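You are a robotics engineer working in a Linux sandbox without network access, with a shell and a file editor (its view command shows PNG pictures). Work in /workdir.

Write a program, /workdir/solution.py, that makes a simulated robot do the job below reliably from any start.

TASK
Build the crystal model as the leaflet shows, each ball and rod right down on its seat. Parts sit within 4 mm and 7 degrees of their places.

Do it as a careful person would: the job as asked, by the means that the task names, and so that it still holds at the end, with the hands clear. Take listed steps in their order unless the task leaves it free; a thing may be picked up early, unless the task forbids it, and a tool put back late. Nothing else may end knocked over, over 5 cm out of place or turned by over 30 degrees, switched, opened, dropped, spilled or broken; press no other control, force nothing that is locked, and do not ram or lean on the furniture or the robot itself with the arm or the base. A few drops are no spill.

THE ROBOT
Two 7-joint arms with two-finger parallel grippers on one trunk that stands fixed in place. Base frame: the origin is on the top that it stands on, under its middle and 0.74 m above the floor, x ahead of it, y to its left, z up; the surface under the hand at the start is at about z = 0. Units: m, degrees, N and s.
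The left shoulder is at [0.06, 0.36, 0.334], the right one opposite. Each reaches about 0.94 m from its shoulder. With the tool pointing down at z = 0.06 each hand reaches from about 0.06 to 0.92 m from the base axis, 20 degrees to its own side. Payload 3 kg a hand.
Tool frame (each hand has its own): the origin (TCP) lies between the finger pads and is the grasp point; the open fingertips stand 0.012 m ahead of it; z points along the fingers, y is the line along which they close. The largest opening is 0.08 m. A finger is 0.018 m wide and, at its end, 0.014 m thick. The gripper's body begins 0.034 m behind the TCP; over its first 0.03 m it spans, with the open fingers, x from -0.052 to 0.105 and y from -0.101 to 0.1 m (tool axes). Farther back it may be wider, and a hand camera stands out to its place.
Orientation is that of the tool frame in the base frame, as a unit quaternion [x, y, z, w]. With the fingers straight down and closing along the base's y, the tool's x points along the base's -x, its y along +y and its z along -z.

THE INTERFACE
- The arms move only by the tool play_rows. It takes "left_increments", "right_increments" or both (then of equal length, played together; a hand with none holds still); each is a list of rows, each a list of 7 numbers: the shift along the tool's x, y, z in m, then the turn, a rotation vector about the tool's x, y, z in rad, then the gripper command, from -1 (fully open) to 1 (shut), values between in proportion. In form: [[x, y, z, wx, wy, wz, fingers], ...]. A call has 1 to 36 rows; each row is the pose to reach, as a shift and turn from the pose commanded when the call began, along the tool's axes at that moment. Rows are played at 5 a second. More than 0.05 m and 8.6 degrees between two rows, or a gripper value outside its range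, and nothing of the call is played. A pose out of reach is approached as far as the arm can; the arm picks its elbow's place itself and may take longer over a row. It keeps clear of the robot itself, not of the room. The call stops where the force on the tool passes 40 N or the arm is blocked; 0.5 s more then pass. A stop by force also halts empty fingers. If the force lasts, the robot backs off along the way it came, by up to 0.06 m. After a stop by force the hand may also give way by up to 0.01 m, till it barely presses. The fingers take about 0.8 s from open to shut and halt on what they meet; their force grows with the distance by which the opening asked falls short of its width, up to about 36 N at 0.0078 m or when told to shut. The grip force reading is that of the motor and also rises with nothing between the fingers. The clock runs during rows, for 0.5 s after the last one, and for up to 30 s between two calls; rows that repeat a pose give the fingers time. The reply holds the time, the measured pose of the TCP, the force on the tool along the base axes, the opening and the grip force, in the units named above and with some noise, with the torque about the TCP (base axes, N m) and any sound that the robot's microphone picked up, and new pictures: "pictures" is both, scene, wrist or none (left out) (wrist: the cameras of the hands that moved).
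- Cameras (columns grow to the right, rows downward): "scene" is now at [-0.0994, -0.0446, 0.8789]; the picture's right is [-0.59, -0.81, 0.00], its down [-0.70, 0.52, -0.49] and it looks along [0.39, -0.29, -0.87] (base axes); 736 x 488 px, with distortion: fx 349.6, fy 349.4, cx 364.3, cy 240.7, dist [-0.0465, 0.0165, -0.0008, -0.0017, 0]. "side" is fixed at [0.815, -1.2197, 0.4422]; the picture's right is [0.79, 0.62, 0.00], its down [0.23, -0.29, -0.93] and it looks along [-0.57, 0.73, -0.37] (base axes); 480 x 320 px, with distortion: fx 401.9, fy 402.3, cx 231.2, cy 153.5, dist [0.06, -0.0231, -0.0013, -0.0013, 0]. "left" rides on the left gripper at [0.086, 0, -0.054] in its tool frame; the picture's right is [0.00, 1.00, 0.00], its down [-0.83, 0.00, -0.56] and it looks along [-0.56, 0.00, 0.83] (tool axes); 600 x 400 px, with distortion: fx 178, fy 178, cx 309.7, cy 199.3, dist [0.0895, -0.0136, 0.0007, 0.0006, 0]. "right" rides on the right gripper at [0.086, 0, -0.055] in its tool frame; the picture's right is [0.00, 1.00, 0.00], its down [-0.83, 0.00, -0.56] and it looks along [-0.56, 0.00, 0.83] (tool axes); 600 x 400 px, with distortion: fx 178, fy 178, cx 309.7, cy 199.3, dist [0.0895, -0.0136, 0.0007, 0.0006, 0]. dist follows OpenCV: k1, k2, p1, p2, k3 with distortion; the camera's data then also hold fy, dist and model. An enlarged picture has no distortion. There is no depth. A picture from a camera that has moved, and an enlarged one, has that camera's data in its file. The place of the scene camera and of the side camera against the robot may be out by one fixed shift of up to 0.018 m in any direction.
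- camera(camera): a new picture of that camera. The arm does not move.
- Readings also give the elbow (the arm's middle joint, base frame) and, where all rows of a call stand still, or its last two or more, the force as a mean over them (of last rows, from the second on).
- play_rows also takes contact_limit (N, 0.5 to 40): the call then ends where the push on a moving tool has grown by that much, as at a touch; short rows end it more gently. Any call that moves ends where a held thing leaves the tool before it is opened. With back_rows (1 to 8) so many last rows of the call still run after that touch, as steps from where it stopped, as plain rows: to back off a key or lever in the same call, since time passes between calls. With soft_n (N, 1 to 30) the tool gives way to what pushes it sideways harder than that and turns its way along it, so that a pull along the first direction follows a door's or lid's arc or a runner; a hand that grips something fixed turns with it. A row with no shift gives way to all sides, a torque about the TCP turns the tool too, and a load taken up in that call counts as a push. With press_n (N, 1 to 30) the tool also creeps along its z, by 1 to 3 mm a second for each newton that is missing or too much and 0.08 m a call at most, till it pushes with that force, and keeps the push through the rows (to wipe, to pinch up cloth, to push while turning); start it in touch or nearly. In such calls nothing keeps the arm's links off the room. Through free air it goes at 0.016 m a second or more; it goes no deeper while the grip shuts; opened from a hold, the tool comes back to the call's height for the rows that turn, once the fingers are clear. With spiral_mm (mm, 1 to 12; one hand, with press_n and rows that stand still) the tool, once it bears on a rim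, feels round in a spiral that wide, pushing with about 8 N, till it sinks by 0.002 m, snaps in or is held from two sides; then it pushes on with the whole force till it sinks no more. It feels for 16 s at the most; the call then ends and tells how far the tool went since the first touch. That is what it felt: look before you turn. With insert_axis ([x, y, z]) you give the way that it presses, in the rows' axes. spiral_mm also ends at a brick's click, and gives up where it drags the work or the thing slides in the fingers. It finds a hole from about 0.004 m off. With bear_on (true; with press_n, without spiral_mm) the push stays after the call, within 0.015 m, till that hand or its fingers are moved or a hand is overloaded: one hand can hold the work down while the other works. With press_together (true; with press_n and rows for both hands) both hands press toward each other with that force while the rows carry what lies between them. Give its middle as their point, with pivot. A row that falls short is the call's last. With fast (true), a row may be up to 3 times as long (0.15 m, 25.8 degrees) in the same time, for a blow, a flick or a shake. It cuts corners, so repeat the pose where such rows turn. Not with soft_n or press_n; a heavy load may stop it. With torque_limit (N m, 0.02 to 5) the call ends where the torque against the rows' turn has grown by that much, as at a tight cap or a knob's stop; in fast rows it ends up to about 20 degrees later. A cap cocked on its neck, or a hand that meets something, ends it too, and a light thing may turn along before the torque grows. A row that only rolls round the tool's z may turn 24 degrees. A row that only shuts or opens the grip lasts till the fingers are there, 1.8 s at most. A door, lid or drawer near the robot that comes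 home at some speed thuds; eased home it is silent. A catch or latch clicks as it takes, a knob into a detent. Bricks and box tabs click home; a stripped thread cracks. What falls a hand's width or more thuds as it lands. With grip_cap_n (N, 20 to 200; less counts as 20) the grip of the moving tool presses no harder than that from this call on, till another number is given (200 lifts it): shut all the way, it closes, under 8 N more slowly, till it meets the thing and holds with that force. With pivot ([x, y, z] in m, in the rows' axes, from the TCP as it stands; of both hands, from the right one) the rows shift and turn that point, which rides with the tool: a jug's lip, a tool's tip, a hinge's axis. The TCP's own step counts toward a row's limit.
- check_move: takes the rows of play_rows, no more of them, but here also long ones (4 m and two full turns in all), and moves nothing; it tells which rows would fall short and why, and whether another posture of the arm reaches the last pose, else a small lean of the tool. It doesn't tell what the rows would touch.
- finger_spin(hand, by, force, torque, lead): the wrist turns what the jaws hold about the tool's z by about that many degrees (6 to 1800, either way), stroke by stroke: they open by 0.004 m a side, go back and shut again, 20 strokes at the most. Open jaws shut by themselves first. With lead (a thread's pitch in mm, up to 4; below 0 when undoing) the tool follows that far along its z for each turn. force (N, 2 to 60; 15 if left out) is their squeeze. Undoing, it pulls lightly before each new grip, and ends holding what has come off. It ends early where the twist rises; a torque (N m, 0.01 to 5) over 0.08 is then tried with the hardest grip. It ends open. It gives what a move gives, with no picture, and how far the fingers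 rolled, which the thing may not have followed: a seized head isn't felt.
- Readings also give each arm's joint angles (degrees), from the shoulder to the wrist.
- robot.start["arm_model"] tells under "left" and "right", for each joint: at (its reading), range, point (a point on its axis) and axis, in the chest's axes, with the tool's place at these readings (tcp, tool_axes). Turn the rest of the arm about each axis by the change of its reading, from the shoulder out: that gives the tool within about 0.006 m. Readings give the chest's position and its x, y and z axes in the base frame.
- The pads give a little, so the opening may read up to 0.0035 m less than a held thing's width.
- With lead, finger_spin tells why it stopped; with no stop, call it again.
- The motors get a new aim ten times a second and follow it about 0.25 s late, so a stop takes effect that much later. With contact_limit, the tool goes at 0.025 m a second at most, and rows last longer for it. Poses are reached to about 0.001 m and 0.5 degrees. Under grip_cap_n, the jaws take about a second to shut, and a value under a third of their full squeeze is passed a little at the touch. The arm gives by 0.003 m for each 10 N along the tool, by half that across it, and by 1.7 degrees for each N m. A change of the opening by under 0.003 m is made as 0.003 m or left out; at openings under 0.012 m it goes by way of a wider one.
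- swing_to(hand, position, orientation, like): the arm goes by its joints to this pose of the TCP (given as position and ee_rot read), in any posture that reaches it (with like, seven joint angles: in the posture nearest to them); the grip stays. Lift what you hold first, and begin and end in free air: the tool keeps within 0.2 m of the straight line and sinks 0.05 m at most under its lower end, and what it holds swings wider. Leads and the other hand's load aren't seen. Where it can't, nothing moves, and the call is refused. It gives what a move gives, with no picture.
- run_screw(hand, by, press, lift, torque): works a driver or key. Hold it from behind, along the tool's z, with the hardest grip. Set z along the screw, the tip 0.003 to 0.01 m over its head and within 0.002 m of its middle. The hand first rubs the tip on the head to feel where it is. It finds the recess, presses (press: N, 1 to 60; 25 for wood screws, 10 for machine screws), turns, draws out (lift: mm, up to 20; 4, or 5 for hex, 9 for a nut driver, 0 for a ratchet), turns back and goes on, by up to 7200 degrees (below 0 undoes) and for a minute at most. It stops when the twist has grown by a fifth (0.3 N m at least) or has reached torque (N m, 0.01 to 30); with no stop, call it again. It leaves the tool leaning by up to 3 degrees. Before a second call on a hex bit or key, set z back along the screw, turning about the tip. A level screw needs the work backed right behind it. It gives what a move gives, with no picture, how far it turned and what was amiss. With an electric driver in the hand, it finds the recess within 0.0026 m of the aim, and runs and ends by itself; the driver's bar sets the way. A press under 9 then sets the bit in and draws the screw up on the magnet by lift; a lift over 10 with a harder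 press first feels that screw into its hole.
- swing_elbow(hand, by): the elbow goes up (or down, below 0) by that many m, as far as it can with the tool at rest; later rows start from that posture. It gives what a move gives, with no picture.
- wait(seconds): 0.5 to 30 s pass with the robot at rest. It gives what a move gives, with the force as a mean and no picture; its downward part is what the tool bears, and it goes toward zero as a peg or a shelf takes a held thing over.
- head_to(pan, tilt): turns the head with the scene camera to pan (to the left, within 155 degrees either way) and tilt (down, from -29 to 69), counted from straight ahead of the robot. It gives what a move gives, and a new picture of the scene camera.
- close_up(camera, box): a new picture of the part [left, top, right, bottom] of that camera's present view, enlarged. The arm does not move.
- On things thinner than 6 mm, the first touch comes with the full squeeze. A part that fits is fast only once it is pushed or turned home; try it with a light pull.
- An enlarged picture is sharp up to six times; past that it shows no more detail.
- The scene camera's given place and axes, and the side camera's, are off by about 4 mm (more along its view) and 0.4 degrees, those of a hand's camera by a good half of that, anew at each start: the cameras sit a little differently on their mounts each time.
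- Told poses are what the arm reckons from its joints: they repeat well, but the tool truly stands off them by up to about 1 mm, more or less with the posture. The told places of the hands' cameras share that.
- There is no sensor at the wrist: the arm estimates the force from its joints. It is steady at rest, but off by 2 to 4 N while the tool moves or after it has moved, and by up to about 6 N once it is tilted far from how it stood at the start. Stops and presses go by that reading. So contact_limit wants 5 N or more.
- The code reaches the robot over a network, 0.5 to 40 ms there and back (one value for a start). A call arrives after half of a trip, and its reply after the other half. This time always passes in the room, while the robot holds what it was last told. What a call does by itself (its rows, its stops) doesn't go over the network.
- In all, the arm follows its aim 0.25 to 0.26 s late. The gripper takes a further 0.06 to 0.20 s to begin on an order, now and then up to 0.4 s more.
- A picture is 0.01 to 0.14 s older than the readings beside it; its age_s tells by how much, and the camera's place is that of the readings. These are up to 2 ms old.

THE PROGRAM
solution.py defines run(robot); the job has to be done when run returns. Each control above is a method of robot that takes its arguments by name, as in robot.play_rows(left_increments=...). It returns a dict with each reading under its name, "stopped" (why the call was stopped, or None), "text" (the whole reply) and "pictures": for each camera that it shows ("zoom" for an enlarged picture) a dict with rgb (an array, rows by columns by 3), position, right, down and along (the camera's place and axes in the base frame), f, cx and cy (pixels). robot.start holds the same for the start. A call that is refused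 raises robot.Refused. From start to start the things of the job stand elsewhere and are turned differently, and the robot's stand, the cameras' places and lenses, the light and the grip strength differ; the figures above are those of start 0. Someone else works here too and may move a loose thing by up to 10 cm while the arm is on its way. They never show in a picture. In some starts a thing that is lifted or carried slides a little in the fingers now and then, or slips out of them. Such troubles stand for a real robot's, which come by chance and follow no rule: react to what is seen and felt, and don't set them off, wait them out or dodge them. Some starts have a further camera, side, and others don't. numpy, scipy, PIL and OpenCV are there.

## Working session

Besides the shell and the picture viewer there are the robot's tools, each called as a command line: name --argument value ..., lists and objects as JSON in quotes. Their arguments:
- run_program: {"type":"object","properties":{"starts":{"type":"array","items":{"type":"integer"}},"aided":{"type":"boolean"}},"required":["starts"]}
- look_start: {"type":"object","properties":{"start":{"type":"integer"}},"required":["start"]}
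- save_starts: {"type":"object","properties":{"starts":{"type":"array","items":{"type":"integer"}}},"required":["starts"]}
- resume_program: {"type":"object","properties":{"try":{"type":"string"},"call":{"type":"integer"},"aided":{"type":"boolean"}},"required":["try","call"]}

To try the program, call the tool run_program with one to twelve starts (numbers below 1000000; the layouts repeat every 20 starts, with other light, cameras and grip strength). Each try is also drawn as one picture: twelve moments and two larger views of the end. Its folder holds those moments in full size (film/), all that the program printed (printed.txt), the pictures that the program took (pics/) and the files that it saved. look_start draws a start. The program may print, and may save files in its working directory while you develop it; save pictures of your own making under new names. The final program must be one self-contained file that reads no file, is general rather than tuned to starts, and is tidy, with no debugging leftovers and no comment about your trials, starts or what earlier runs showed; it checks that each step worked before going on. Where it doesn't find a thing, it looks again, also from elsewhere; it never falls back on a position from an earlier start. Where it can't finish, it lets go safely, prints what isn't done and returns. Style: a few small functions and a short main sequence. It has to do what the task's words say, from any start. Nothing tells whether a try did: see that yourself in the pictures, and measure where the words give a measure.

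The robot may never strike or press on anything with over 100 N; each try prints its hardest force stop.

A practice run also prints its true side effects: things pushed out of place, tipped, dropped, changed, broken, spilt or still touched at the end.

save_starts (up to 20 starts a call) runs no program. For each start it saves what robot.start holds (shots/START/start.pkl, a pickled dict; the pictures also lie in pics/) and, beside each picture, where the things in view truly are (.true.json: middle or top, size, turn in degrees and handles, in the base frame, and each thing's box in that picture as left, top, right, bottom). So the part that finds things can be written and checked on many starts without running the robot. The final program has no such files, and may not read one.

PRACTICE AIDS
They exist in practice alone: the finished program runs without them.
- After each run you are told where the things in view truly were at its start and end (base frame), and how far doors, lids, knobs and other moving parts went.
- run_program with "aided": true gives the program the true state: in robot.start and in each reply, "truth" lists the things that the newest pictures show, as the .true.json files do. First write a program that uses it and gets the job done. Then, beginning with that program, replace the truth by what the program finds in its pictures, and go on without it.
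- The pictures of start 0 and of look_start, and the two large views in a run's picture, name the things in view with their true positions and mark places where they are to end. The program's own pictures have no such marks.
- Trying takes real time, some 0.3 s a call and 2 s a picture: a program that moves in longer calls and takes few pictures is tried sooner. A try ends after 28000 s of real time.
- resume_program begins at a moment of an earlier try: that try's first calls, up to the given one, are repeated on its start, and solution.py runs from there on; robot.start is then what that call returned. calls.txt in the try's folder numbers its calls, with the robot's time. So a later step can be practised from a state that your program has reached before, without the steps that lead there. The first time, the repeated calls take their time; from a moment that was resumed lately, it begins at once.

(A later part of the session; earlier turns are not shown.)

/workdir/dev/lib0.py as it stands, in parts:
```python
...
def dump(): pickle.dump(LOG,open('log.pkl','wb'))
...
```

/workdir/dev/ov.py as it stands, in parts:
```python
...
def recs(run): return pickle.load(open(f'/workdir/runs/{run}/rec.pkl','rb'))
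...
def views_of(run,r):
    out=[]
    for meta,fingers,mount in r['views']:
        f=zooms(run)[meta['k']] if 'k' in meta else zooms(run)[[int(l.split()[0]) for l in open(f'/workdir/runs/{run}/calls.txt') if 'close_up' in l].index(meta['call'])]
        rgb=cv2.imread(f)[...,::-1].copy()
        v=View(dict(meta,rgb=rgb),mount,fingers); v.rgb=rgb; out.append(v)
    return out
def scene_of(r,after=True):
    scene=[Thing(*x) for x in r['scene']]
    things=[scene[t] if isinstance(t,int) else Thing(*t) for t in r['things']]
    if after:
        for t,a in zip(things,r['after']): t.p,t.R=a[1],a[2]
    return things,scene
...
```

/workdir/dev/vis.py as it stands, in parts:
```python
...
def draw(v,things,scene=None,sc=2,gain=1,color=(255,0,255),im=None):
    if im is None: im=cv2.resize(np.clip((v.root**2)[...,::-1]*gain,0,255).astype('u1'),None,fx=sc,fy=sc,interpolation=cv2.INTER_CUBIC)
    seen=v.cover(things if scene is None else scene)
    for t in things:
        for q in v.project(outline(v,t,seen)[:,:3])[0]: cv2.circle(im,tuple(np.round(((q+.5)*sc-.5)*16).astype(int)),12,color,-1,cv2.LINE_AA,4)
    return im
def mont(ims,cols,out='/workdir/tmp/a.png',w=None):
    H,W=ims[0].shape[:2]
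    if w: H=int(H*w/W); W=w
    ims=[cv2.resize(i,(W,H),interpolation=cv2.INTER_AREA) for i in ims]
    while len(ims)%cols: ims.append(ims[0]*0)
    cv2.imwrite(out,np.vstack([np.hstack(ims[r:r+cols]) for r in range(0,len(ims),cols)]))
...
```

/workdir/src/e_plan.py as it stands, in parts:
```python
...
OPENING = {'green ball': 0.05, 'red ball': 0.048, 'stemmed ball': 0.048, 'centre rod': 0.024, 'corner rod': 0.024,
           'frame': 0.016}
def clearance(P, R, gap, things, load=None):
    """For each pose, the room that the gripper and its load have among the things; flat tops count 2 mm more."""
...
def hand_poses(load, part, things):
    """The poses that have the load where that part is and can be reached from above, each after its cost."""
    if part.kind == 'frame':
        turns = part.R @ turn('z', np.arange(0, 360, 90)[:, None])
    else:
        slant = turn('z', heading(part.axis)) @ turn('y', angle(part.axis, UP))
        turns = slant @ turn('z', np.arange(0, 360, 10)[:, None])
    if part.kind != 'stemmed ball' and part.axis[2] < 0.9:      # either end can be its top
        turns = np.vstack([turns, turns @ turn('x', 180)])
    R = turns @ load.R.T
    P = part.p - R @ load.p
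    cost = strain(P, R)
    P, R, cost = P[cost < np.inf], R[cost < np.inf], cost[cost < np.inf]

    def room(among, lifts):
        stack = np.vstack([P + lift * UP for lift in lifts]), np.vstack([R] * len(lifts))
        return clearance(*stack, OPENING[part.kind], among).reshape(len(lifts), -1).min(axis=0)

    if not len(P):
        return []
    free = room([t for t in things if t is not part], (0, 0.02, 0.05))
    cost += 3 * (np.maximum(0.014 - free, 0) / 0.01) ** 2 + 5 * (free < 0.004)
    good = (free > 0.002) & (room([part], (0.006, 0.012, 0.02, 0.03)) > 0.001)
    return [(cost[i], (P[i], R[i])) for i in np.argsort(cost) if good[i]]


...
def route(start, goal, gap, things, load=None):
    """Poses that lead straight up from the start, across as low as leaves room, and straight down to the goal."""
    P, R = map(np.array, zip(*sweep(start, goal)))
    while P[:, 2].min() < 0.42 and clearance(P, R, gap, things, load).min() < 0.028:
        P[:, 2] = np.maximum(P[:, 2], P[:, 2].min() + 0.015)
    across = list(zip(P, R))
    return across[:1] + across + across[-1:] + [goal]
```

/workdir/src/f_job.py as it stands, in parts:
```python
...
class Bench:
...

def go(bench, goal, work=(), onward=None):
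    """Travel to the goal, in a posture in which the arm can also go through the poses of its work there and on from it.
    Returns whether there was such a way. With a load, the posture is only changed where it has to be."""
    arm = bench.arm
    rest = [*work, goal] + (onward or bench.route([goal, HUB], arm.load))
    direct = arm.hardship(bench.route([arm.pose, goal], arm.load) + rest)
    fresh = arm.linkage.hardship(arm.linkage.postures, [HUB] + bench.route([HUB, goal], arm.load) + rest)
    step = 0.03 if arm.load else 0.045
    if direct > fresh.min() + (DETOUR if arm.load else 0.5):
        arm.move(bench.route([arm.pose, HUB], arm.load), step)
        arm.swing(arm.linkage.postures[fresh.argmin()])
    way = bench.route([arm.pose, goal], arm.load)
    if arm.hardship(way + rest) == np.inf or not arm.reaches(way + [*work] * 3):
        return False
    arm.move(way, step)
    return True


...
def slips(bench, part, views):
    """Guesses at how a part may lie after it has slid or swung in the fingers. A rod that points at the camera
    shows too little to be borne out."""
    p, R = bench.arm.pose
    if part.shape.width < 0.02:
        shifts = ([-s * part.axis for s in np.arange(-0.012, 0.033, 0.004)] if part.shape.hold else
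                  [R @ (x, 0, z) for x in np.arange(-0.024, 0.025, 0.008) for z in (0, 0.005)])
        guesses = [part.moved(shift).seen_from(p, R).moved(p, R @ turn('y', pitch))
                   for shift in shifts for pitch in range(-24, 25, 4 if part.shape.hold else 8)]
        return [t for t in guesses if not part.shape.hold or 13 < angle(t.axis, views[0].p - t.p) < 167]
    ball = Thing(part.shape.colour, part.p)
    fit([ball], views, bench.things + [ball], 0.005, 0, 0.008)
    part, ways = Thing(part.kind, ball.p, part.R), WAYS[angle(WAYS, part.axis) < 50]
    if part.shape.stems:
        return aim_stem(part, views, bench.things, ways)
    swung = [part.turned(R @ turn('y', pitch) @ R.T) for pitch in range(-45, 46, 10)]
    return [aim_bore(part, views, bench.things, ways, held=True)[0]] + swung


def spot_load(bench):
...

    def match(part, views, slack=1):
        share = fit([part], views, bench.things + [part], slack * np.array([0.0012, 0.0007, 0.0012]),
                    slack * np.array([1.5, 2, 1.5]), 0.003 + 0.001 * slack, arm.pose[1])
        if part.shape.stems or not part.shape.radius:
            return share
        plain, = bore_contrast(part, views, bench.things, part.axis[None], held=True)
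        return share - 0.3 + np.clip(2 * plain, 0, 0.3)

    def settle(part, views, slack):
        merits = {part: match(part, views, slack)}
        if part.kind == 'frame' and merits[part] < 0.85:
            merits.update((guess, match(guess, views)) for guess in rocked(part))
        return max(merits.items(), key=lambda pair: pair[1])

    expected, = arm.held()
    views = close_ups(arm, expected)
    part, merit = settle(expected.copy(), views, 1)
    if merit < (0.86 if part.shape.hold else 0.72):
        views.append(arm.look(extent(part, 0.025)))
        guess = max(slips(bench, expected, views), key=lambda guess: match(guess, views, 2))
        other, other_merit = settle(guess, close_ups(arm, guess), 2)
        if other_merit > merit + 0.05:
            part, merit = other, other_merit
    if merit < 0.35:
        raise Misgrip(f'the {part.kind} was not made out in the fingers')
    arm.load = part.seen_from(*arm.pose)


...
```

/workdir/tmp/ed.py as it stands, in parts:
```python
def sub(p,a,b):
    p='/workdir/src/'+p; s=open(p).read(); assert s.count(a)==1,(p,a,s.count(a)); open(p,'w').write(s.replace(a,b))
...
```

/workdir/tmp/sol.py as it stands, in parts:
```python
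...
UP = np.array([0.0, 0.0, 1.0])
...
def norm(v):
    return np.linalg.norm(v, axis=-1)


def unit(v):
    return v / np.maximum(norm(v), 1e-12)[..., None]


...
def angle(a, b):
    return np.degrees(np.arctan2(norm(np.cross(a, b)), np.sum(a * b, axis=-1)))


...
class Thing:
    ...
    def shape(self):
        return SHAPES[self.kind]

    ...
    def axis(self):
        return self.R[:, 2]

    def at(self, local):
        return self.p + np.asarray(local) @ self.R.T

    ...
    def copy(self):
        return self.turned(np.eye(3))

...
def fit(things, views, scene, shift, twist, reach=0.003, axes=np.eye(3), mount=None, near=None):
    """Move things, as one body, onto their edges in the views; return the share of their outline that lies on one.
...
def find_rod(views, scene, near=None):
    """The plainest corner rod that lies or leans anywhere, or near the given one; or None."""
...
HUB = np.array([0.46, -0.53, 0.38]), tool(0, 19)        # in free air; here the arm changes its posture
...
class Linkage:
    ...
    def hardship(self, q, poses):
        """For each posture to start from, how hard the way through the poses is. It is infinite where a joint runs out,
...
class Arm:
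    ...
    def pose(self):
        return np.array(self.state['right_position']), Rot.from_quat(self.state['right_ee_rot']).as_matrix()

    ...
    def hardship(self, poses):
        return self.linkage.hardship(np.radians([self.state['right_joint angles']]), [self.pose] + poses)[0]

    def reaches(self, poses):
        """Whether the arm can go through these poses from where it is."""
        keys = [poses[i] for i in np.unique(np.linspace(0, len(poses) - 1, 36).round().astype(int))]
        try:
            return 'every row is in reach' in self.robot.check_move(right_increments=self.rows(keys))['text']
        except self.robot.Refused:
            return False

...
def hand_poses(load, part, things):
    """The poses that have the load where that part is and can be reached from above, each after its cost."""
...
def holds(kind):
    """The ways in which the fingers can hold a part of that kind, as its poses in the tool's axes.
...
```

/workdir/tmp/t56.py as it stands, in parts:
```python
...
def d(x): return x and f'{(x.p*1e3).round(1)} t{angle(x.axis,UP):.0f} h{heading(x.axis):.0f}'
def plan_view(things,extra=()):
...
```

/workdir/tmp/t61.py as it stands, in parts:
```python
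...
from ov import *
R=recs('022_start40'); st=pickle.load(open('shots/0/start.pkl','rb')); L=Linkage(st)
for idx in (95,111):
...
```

```bash
cd /workdir; cat tmp/t54.py; echo ------; cat tmp/t56.py; echo -----; ls runs | sed 's/_start.*//' | sort -u | tr '\n' ' '; ls runs | grep 021
```

```text
import sys; sys.path.insert(0,'/workdir/dev')
from ov import *
def d(x): return x and f'{(x.p*1e3).round(1)} t{angle(x.axis,UP):.0f} h{heading(x.axis):.0f}'
for s,(sc,F) in pickle.load(open('tmp/rods.pkl','rb')).items():
    sc=[Thing(*x) for x in sc]; pl={t.kind:t for t in sc if t.kind in PLATES+('leaflet',)}
    b=Bench(None,pl); b.built={seat:b.goal(seat) for st in LEAFLET[:3] for seat in st}
    loose=[t for t in sc if t.kind in('frame','green ball','red ball')]+[b.goal(x) for x in SPARE if x.kind=='corner rod' and x.spot[0]<0][:3]
    for x in F:
        rod=Thing(*x); 
        if min(distance(rod,t) for t in b.built.values())<0: print(s,d(rod),'(in model)'); continue
        b.loose=[rod]+loose; t=time.time(); out=[]
        for seat in b.next_seats()+b.spare_seats({'corner rod'})[:1]:
            P=transfers({rod:0},b.goal(seat),b.things)
            if P:
                c,_,grip,load,placing=P[0]; ax=load.axis
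                out.append(f'{len(P)}:{c:.0f}/t{np.degrees(np.arctan2(ax[0],-ax[2])):.0f}')
            else: out.append('-')
        n=sum(len(hand_poses(l,rod,b.things)) for l in holds('corner rod'))
        print(s,d(rod),'grips',n,out,f'{time.time()-t:.0f}s',flush=True)
------
import sys; sys.path.insert(0,'/workdir/dev')
from ov import *
def d(x): return x and f'{(x.p*1e3).round(1)} t{angle(x.axis,UP):.0f} h{heading(x.axis):.0f}'
def plan_view(things,extra=()):
    im=np.full((420,800,3),255,'u1'); P=lambda p:(int((p[1]+.92)*1000),int((p[0]-.08)*1000))
    for t in things:
        if t.shape.box is not None and t.kind!='leaflet': cv2.polylines(im,[np.array([P(q) for q in t.at(t.shape.marks[0][0])])],True,(0,0,0),1)
        if t.kind=='leaflet': cv2.polylines(im,[np.array([P(q) for q in t.at(t.shape.marks[0][0])])],True,(0,128,255),1); continue
        for q in t.beads():
            if q[3]>0: cv2.circle(im,P(q),int(q[3]*1000),(0,0,255) if t in extra else (0,140,0) if q[2]<.07 else (200,0,0),1)
    cv2.circle(im,P(SHOULDER),80,(128,128,128),1)
    return im
ims=[]
for s,(sc,F) in pickle.load(open('tmp/rods.pkl','rb')).items():
    sc=[Thing(*x) for x in sc]; pl={t.kind:t for t in sc if t.kind in PLATES+('leaflet',)}
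    b=Bench(None,pl); b.built={seat:b.goal(seat) for st in LEAFLET[:3] for seat in st}
    loose=[t for t in sc if t.kind in('frame','green ball','red ball')]+[b.goal(x) for x in SPARE if x.kind=='corner rod' and x.spot[0]<0][:3]
    b.loose=loose; rods=[Thing(*x) for x in F]; ims.append(plan_view(b.things+rods,rods))
    for rod in rods:
        best=[]
        for l in holds('corner rod'):
            slant=turn('z',heading(rod.axis))@turn('y',angle(rod.axis,UP)); T=slant@turn('z',np.arange(0,360,10)[:,None]); T=np.vstack([T,T@turn('x',180)])
            R=T@l.R.T; P=rod.p-R@l.p; ok=strain(P,R)<np.inf
            if not ok.any(): continue
            P,R=P[ok],R[ok]; f=np.min([clearance(P+z*UP,R,.024,b.things) for z in (0,.02,.05)],axis=0); i=f.argmax()
            best.append((f[i],l,P[i],R[i]))
        if not best: print(s,d(rod),'no strain-ok pose'); continue
        f,l,P,R=max(best,key=lambda x:x[0])
        lim=[(t.kind,round(1e3*min(clearance((P+z*UP)[None],R[None],.024,[t])[0] for z in (0,.02,.05)),1)) for t in b.things]
        print(s,d(rod),f'free {f*1e3:.1f} tilt {np.degrees(np.arctan2(l.axis[0],-l.axis[2])):.0f}',sorted(lim,key=lambda x:x[1])[:3])
mont(ims,3,w=640)
-----
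002 003 004 005 006 007 008 009 010 011 012 013 014 015 016 017 018 019 020 021 022 021_start100
021_start101
021_start102
021_start103
021_start104
021_start105
021_start106
021_start107
```

```bash
cd /workdir; time python3 tmp/t56.py 2>&1 | sed 's/np.float64//g' | cut -c1-200
```

```text
101 [ 245.2 -373.3    6.2] t89 h8 free -5.8 tilt -48 [('stemmed ball', (-5.8)), ('green ball', (-4.1)), ('base', (0.2))]
101 [ 180.3 -600.4   11.2] t84 h-53 free 2.0 tilt -72 [('base', (2.0)), ('tray', (2.2)), ('green ball', (2.8))]
101 [ 329.8 -518.3   27.5] t90 h-4 free -7.8 tilt -48 [('stemmed ball', (-7.8)), ('green ball', (-6.0)), ('base', (-4.1))]
102 [ 278.8 -670.3    5.6] t90 h175 free 0.2 tilt 90 [('base', (0.2)), ('rack', (0.2)), ('tray', (0.2))]
102 [ 178.  -407.6    6.8] t89 h3 free -18.0 tilt -54 [('stemmed ball', (-18.0)), ('base', (-10.9)), ('rack', (-10.9))]
102 [ 296.9 -556.6   28.3] t90 h-15 free -14.5 tilt 96 [('stemmed ball', (-14.5)), ('stemmed ball', (-13.9)), ('centre rod', (-12.0))]
103 [ 217.5 -619.9    5.9] t90 h-3 free 0.2 tilt 90 [('base', (0.2)), ('rack', (0.2)), ('tray', (0.2))]
103 [ 293.2 -399.6   27.2] t90 h10 free -14.6 tilt -72 [('green ball', (-14.6)), ('base', (2.0)), ('rack', (2.0))]
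103 [ 235.1 -429.5   27.1] t90 h-4 free -16.5 tilt -66 [('stemmed ball', (-16.5)), ('green ball', (-14.3)), ('centre rod', (-12.9))]
104 [ 185.8 -383.     5.5] t90 h-167 free -14.2 tilt -60 [('stemmed ball', (-14.2)), ('base', (-9.8)), ('rack', (-9.8))]
104 [ 267.2 -655.    22.3] t86 h122 free 0.7 tilt 96 [('stemmed ball', (0.7)), ('tray', (2.0)), ('leaflet', (2.0))]
104 [ 344.2 -472.8   27.1] t90 h-23 free -9.3 tilt -36 [('green ball', (-9.3)), ('stemmed ball', (-9.2)), ('base', (2.0))]
105 [ 225.7 -626.2    5.4] t90 h-7 free 2.0 tilt 78 [('tray', (2.0)), ('leaflet', (2.0)), ('base', (3.7))]
105 [ 258.9 -355.3    6.6] t89 h-0 free -9.3 tilt -42 [('stemmed ball', (-9.3)), ('green ball', (-5.8)), ('corner rod', (-4.5))]
105 [ 273.2 -558.8   27.6] t90 h-16 free -8.3 tilt -54 [('stemmed ball', (-8.3)), ('frame', (-7.9)), ('base', (-7.5))]
106 [ 236.  -612.8   10.6] t85 h-34 free 0.5 tilt -72 [('tray', (0.5)), ('frame', (0.7)), ('stemmed ball', (2.9))]
106 [ 311.5 -420.8   29.3] t88 h-97 free -5.0 tilt -66 [('corner rod', (-5.0)), ('stemmed ball', (-4.5)), ('green ball', (-3.5))]
106 [ 320.9 -476.8   35.2] t83 h-174 free -13.0 tilt 90 [('centre rod', (-13.0)), ('stemmed ball', (-12.9)), ('stemmed ball', (-12.8))]
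107 [ 294.3 -413.1    6.2] t89 h-3 free -5.0 tilt -54 [('corner rod', (-5.0)), ('base', (-4.1)), ('rack', (-4.1))]
107 [ 189.4 -495.4   21.4] t75 h-3 free -18.0 tilt -72 [('stemmed ball', (-18.0)), ('green ball', (-16.9)), ('base', (2.0))]
107 [ 202.2 -533.1   22.4] t74 h-5 free -2.0 tilt 96 [('base', (-2.0)), ('rack', (-2.0)), ('tray', (-2.0))]
real	0m7.983s
user	0m8.068s
sys	0m0.115s
```

View /workdir/tmp/a.png

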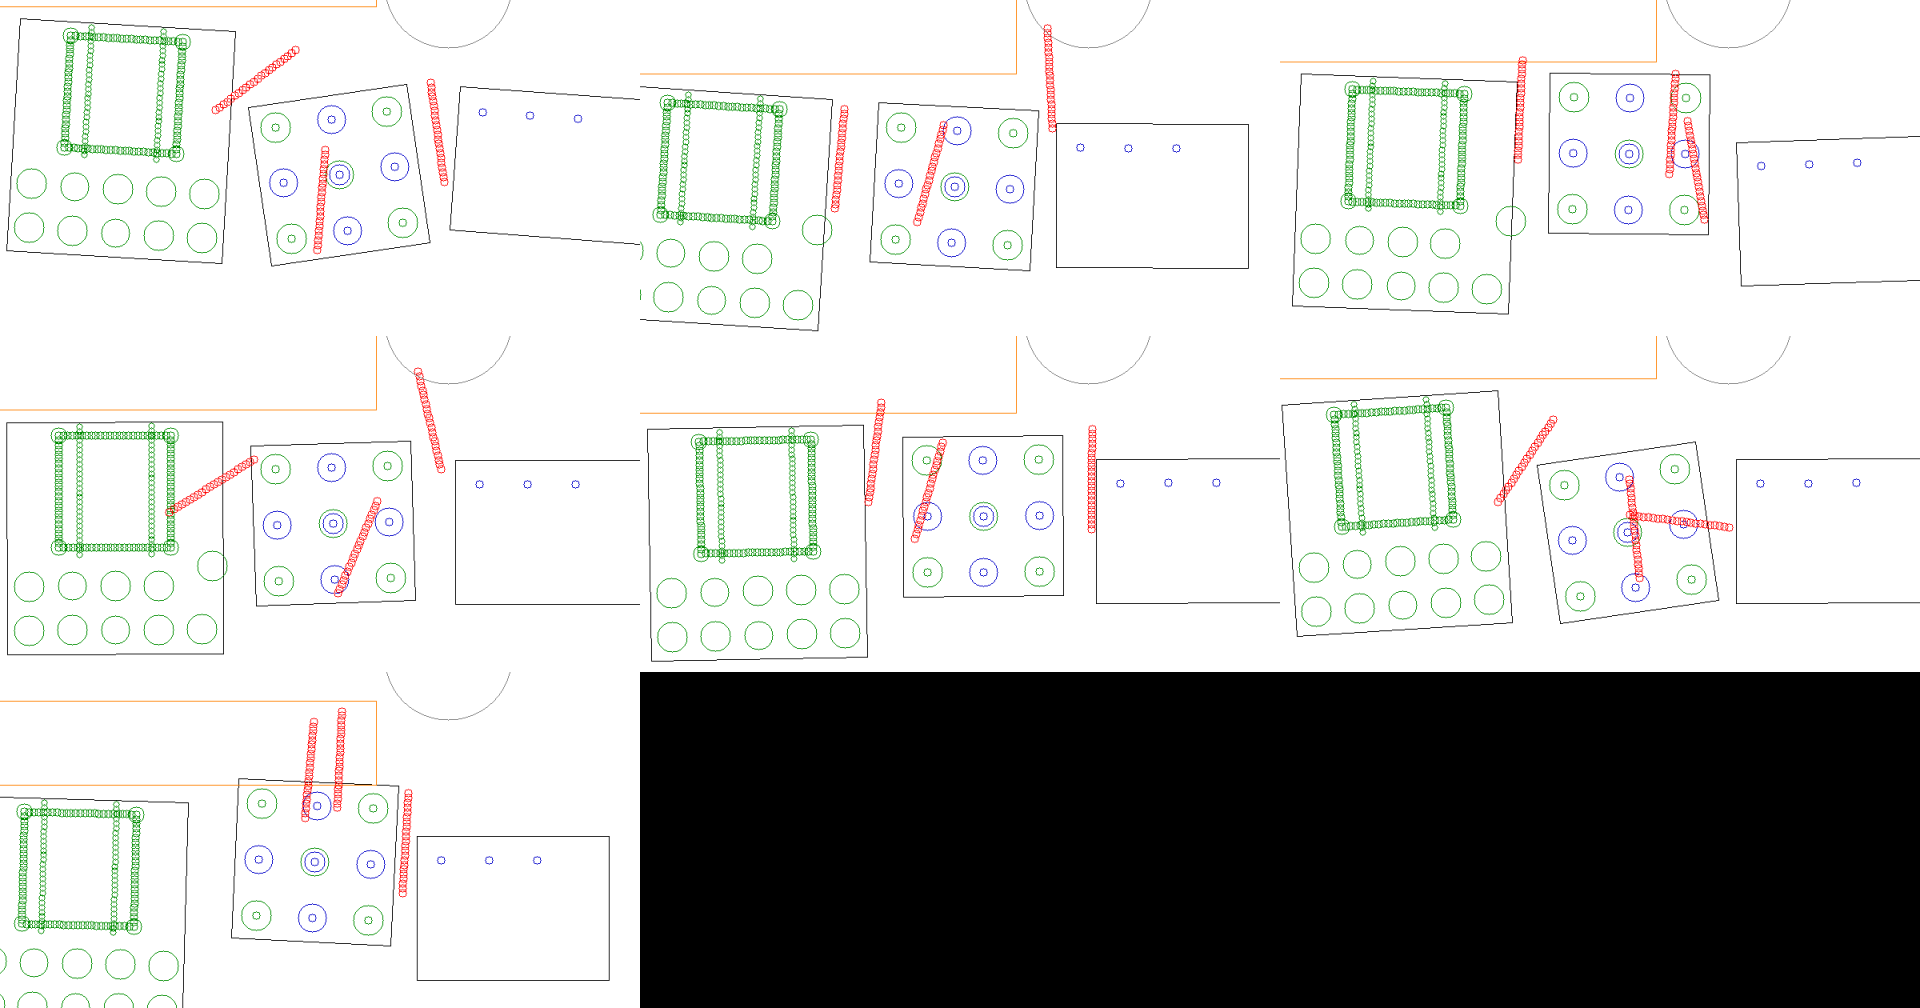

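```bash
cd /workdir; cat > tmp/t65.py <<'E'
import sys; sys.path.insert(0,'/workdir/dev')
from ov import *
exec(open('tmp/t56.py').read().split('ims=[]')[0].split('from ov import *')[1])
ims=[]; D={}
for run in sys.argv[1:]:
    R=recs(run); L=open(f'runs/{run}/log.txt').read().split('\n')
    i=next(k for k,l in enumerate(L) if 'corner rod slipped' in l); idx=int(next(l for l in L[i:] if 'STOCK' in l).split('#')[1].split()[0])
    r=R[idx]; V=views_of(run,r); sc=[Thing(*x) for x in r['scene']]
    sc=[t for t in sc if not(t.kind=='corner rod' and t.axis[2]<.9)]
    rod=find_rod(V,sc); print(run,idx,d(rod))
    ims.append(plan_view(sc+[rod]*bool(rod),[rod]))
    if rod:
        D[run]=([(t.kind,t.p,t.R) for t in sc],(rod.kind,rod.p,rod.R))
        print('  grips',sum(len(hand_poses(l,rod,sc+[rod])) for l in holds('corner rod')))
pickle.dump(D,open('tmp/realrods.pkl','wb'))
mont(ims,2,w=800)
E
python3 tmp/t65.py 020_start25 020_start33 020_start37 022_start43
```

```text
020_start25 113 None
020_start33 101 [ 396.6 -241.1   31.6] t90 h-45
  grips 20
020_start37 107 [ 349.  -312.7   30.7] t90 h109
  grips 2
022_start43 120 [ 389.5 -395.3    5.6] t90 h133
  grips 0
```

View /workdir/tmp/a.png

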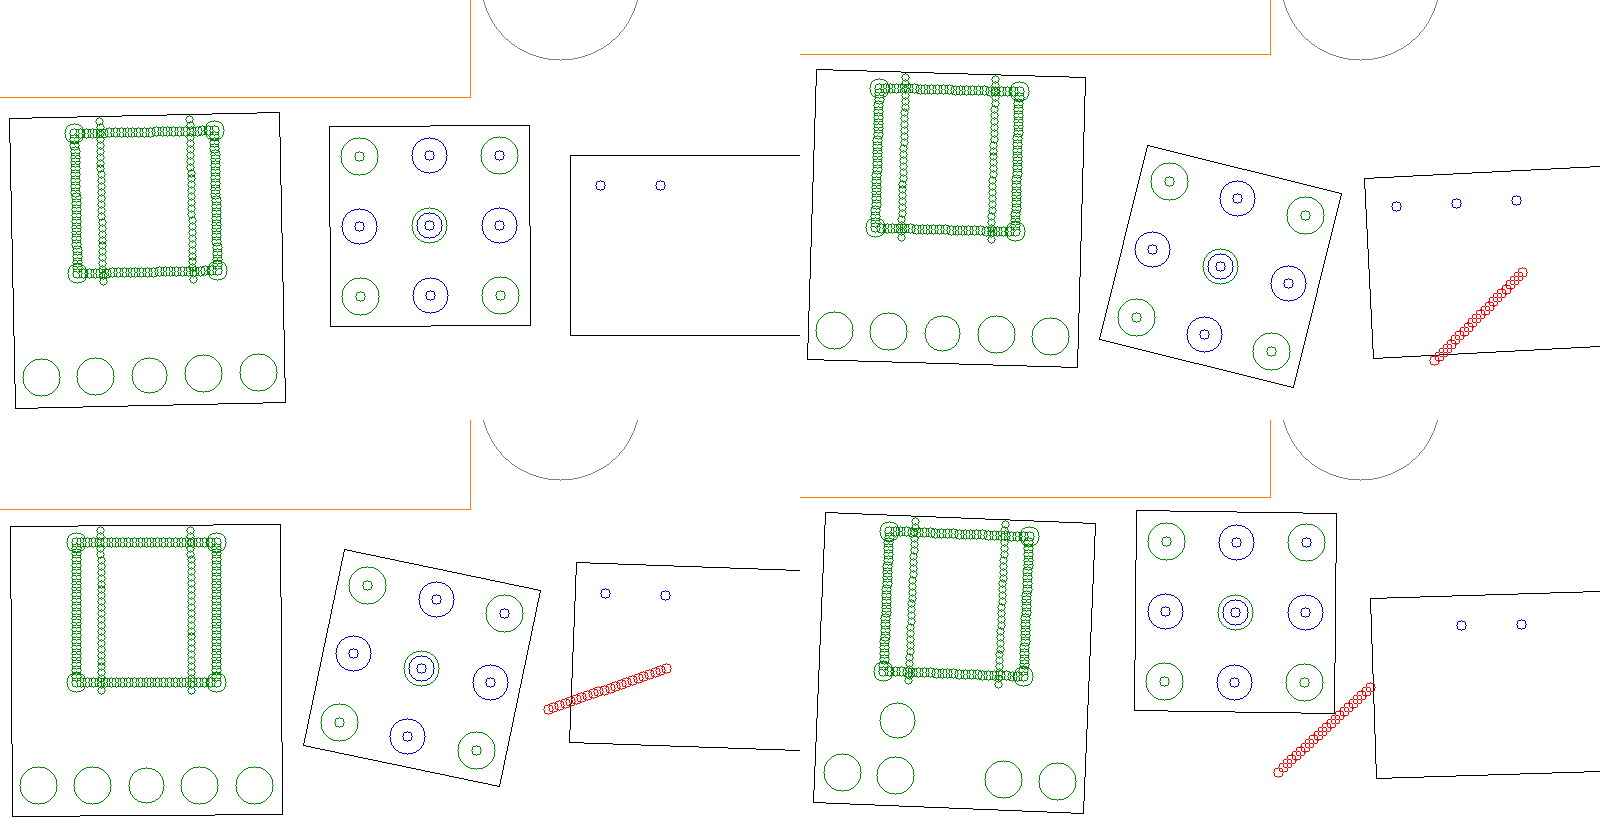

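```bash
cd /workdir; cat > tmp/t66.py <<'E'
import sys; sys.path.insert(0,'/workdir/dev')
from ov import *
run='022_start40'; R=recs(run); ims=[]
for i in (96,112,113,176):
    r=R[i]; V=views_of(run,r)
    for after in (False,True):
        things,scene=scene_of(r,after); im=draw(V[0],things,scene,sc=3,gain=1.3); h,w=im.shape[:2]; im=im[int(h*.15):int(h*.75),int(w*.35):int(w*.75)].copy(); cv2.putText(im,f'{i} {after}',(8,30),0,1,(0,255,255),2); ims.append(im)
mont(ims,4,w=450)
E
python3 tmp/t66.py
```

```text
(no output)
```

View /workdir/tmp/a.png

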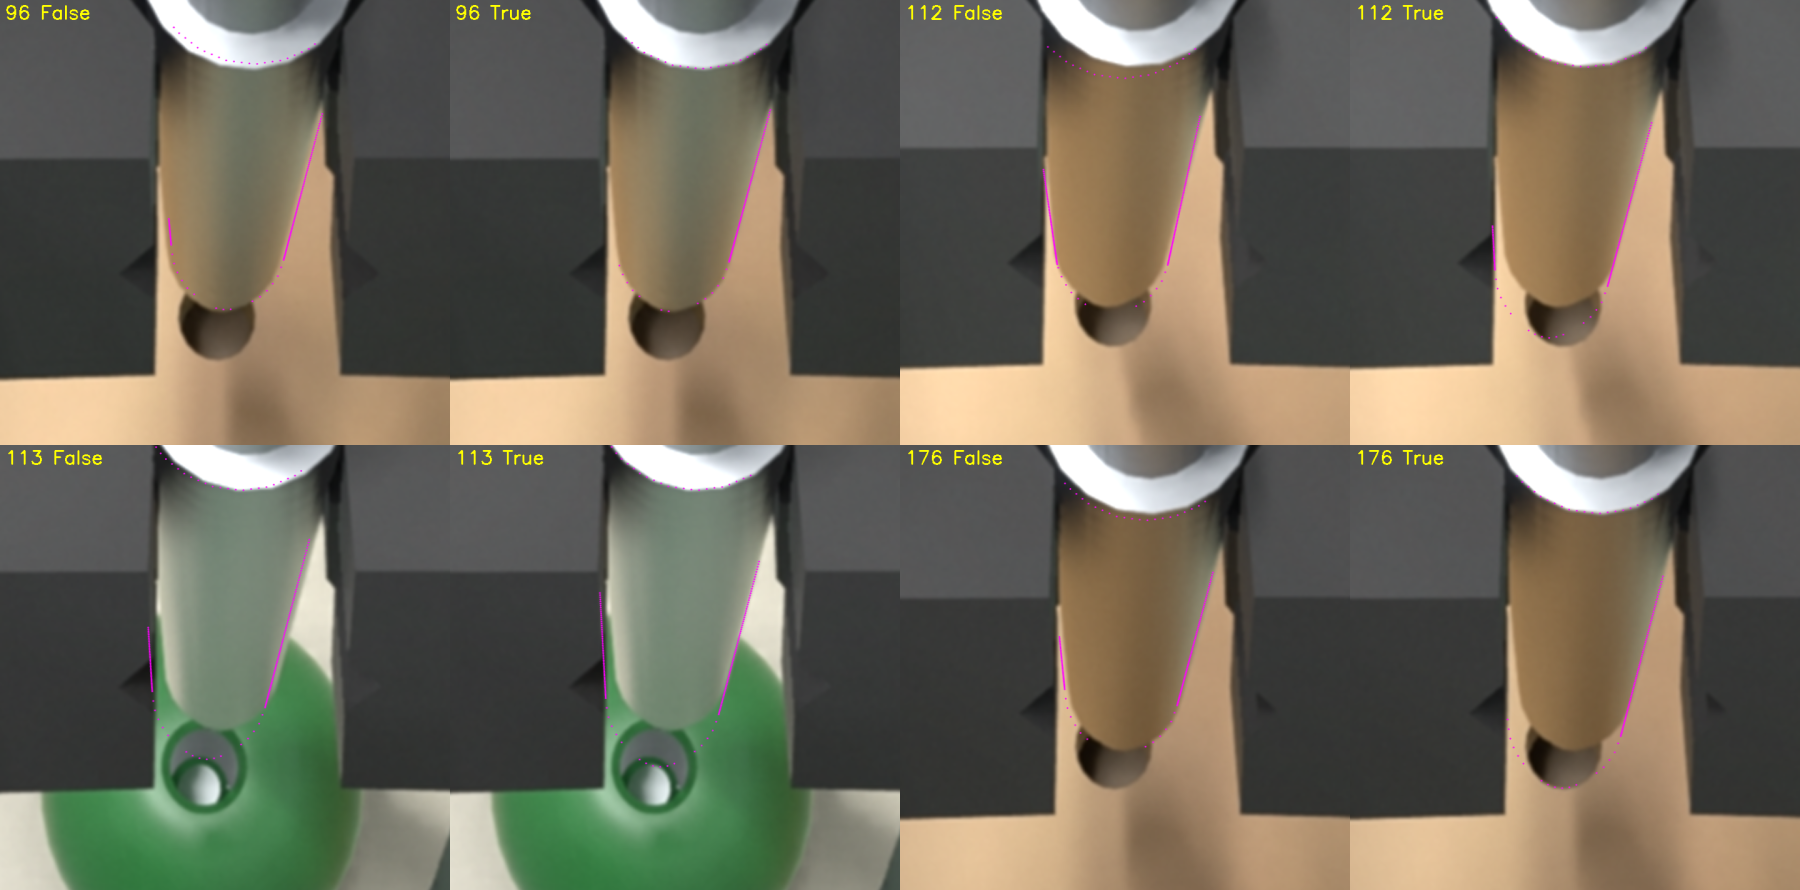

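```bash
cd /workdir; cat > tmp/t67.py <<'E'
import sys; sys.path.insert(0,'/workdir/dev')
from ov import *
n=0;big=0
for run in sys.argv[1:]:
    R=recs(run)
    for i,r in enumerate(R):
        if r['who']!='spot_load' or r['args'][2]>.0045: continue
        out=[]
        things,scene=scene_of(r,False)
        if not things[0].shape.stems: continue
        V=views_of(run,r)
        for reach in (.004,.0012):
            things,scene=scene_of(r,False); t=things[0]; b=t.copy(); a=r['args']
            s=fit([t],V,scene,a[0],a[1],reach,a[3]); tip=lambda t:t.at([0,0,-t.shape.foot])
            out.append((s,(tip(t)-tip(b))@a[3],t))
        n+=1; d=norm(out[0][1]-out[1][1])
        if d>.0007: big+=1; print(run,i,t.kind,'long %.2f'%out[0][0],(out[0][1]*1e3).round(1),'short %.2f'%out[1][0],(out[1][1]*1e3).round(1),'SHORT' if out[1][0]>out[0][0] else '',flush=True)
print(n,big)
E
(python3 tmp/t67.py 022_start{40..45} > tmp/o1 &  python3 tmp/t67.py 022_start{46..51} > tmp/o2; wait); cat tmp/o1 tmp/o2
```

```text
022_start40 97 corner rod long 0.94 [0.6 1.6 1.2] short 0.56 [-1.2  0.8 -2.3] 
022_start40 100 corner rod long 0.88 [-0.7 -0.4 -1.2] short 0.94 [-0.1 -0.2  0.1] SHORT
022_start40 112 corner rod long 0.87 [-1.  -1.2 -1.8] short 0.98 [ 0.5 -0.3  0.3] SHORT
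022_start40 118 corner rod long 0.74 [-1.5  0.2 -2.3] short 0.86 [0.1 0.7 0.7] SHORT
022_start40 166 corner rod long 0.34 [-0.9  0.1 -2.9] short 0.38 [-0.2  0.1  0.1] SHORT
022_start40 176 corner rod long 0.82 [-1.3 -0.7 -2.6] short 0.81 [-0.6 -0.5 -1.5] 
022_start40 194 corner rod long 0.80 [-0.4 -0.7 -0.9] short 0.77 [ 0.  -0.5 -0.2] 
022_start40 199 corner rod long 0.90 [1.  1.1 2. ] short 0.78 [-0.2  0.2 -0.7] 
022_start40 213 corner rod long 0.96 [-0.2  0.8  1.2] short 0.99 [0.2 0.8 0. ] SHORT
022_start41 86 stemmed ball long 0.95 [-1.2 -1.4  1.8] short 0.53 [ 0.   0.9 -0.2] 
022_start42 85 stemmed ball long 0.81 [-1.9 -2.8  1.7] short 0.48 [-2.4 -1.   0.9] 
022_start42 88 stemmed ball long 0.94 [ 4.5  0.1 -0.1] short 0.78 [-0.2  0.4  0. ] 
022_start42 131 corner rod long 0.88 [-0.4  0.1 -0.4] short 0.85 [0.3 0.1 0. ] 
022_start43 115 corner rod long 0.99 [-0.2  0.5 -0.5] short 0.99 [ 0.6  0.5 -1. ] 
022_start43 142 corner rod long 0.95 [-0.7  0.6 -0.7] short 0.64 [-0.8  0.7  0.2] 
239 15
022_start49 61 stemmed ball long 0.87 [ 0.9 -0.  -0.9] short 0.89 [-0.5 -0.   0.1] SHORT
022_start50 55 stemmed ball long 0.97 [ 1.3 -0.5  2.6] short 0.90 [ 1.5 -0.5  1.9] 
022_start50 64 stemmed ball long 0.58 [3.8 0.5 2.6] short 0.54 [4.7 0.5 1.2] 
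022_start50 92 stemmed ball long 0.96 [ 3.9 -0.3  0.1] short 0.97 [-0.1 -0.4  0.1] SHORT
022_start51 90 stemmed ball long 0.90 [ 1.6 -0.2 -0.1] short 0.89 [-0.7 -0.3 -0.3] 
226 5
```

```bash
cd /workdir; cp -r src tmp/src_v5; cat tmp/ed.py; cd tmp; cat > e1.py <<'E'
from ed import *
F='f_job.py'; E='e_plan.py'
sub(F,'''def go(bench, goal, work=(), onward=None):
    """Travel to the goal, in a posture in which the arm can also go through the poses of its work there and on from it.
    Returns whether there was such a way. With a load, the posture is only changed where it has to be."""
    arm = bench.arm
    rest = [*work, goal] + (onward or bench.route([goal, HUB], arm.load))
''','''def go(bench, goal, work=(), onward=()):
    """Travel to the goal, in a posture in which the arm can also go through the poses of its work there and onward.
    Returns whether there was such a way. With a load, the posture is only changed where it has to be."""
    arm, rest = bench.arm, [*work, goal, *onward]
    rest += bench.route([rest[-1], HUB], arm.load)
''')
sub(F,'''    if arm.hardship(way + rest) == np.inf or not arm.reaches(way + [*work] * 3):
        return False
''','''    if arm.hardship(way + rest) == np.inf or not all(arm.reaches(way + [*more]) for more in (work, onward) if more or not work):
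        return False
''')
sub(F,'''    if arm.hardship(way + rest) == np.inf or not all(arm.reaches(way + [*more]) for more in (work, onward) if more or not work):
        return False
''','''    if arm.hardship(way + rest) == np.inf or not arm.reaches([*way, *work]) or onward and not arm.reaches(way + onward):
        return False
''')
sub(E,'''    def room(among, lifts):
        stack = np.vstack([P + lift * UP for lift in lifts]), np.vstack([R] * len(lifts))
        return clearance(*stack, OPENING[part.kind], among).reshape(len(lifts), -1).min(axis=0)
''','''    def room(among, lifts, play=0.0):
        stack = np.vstack([P + lift * UP for lift in lifts]), np.vstack([R] * len(lifts))
        return clearance(*stack, OPENING[part.kind] + play, among).reshape(len(lifts), -1).min(axis=0)
''')
sub(E,"(room([part], (0.006, 0.012, 0.02, 0.03)) > 0.001)","(room([part], (0.006, 0.012, 0.02, 0.03), 0.006) > 0.001)")
sub(F,'''    def match(part, views, slack=1):
        share = fit([part], views, bench.things + [part], slack * np.array([0.0012, 0.0007, 0.0012]),
                    slack * np.array([1.5, 2, 1.5]), 0.003 + 0.001 * slack, arm.pose[1])
''','''    def match(part, views, slack=1, reach=0.004):
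        share = fit([part], views, bench.things + [part], slack * np.array([0.0012, 0.0007, 0.0012]),
                    slack * np.array([1.5, 2, 1.5]), reach, arm.pose[1])
''')
sub(F,'''        merits = {part: match(part, views, slack)}
        if part.kind''','''        reaches = {part: 0.003 + 0.001 * slack, part.copy(): 0.0012}
        merits = {guess: match(guess, views, slack, reach) for guess, reach in reaches.items()}
        if part.kind''')
sub(F,"key=lambda guess: match(guess, views, 2))","key=lambda guess: match(guess, views, 2, 0.005))")
sub(F,'''        return [t for t in guesses if not part.shape.hold or 13 < angle(t.axis, views[0].p - t.p) < 167]
''','''        least = min(0.22, 0.8 * norm(np.cross(part.axis, unit(views[0].p - part.p)))) * bool(part.shape.hold)
        return [t for t in guesses if norm(np.cross(t.axis, unit(views[0].p - t.p))) >= least]
''')
E
python3 e1.py; cd ..; grep -n "def go" -A20 src/f_job.py
```

```text
def sub(p,a,b):
    p='/workdir/src/'+p; s=open(p).read(); assert s.count(a)==1,(p,a,s.count(a)); open(p,'w').write(s.replace(a,b))
def cut(p,a,z,b):
    p='/workdir/src/'+p; s=open(p).read(); i=s.index(a); j=s.index(z,i) if z else len(s); open(p,'w').write(s[:i]+b+s[j:])
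20:    def goal(self, seat):
21-        return Thing(seat.kind, self.plates[seat.plate].at(seat.spot), self.plates[seat.plate].R)
22-
23-    def next_seats(self):
24-        """The empty seats of the first unfinished step; the nearest, where the arm needs most room, comes first."""
25-        empty = next(filter(None, ([seat for seat in step if seat not in self.built] for step in LEAFLET)), [])
26-        return sorted(empty, key=lambda seat: radius(self.goal(seat).p))
27-
28-    def spare_seats(self, kinds):
29-        free = [seat for seat in SPARE if seat.kind in kinds and all(distance(self.goal(seat), t) > 0.003 for t in self.loose)]
30-        return sorted(free, key=lambda seat: -radius(self.goal(seat).p))[:3]
31-
32-    def route(self, stops, load, without=None):
33-        """The way from each of these poses to the next."""
34-        gap, things = max(self.arm.opening, self.arm.gap), [t for t in self.things if t is not without]
35-        return [pose for a, b in zip(stops, stops[1:]) for pose in route(a, b, gap, things, load)]
36-
37-    def toil(self, stops, load, without=None):
38-        """How hard it is for the arm, in its best posture, to get to these poses in turn and away again."""
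39-        way, linkage = self.route([HUB, *stops, HUB], load, without), self.arm.linkage
40-        return linkage.hardship(linkage.postures, [HUB] + way).min()
--
43:def go(bench, goal, work=(), onward=()):
44-    """Travel to the goal, in a posture in which the arm can also go through the poses of its work there and onward.
45-    Returns whether there was such a way. With a load, the posture is only changed where it has to be."""
46-    arm, rest = bench.arm, [*work, goal, *onward]
47-    rest += bench.route([rest[-1], HUB], arm.load)
48-    direct = arm.hardship(bench.route([arm.pose, goal], arm.load) + rest)
49-    fresh = arm.linkage.hardship(arm.linkage.postures, [HUB] + bench.route([HUB, goal], arm.load) + rest)
50-    step = 0.03 if arm.load else 0.045
51-    if direct > fresh.min() + (DETOUR if arm.load else 0.5):
52-        arm.move(bench.route([arm.pose, HUB], arm.load), step)
53-        arm.swing(arm.linkage.postures[fresh.argmin()])
54-    way = bench.route([arm.pose, goal], arm.load)
55-    if arm.hardship(way + rest) == np.inf or not arm.reaches([*way, *work]) or onward and not arm.reaches(way + onward):
56-        return False
57-    arm.move(way, step)
58-    return True
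59-
60-
61-def visit(bench, poses):
62-    """Bring the hand to each of these poses that is free and in reach, from the nearer end of the row."""
63-    arm = bench.arm
```

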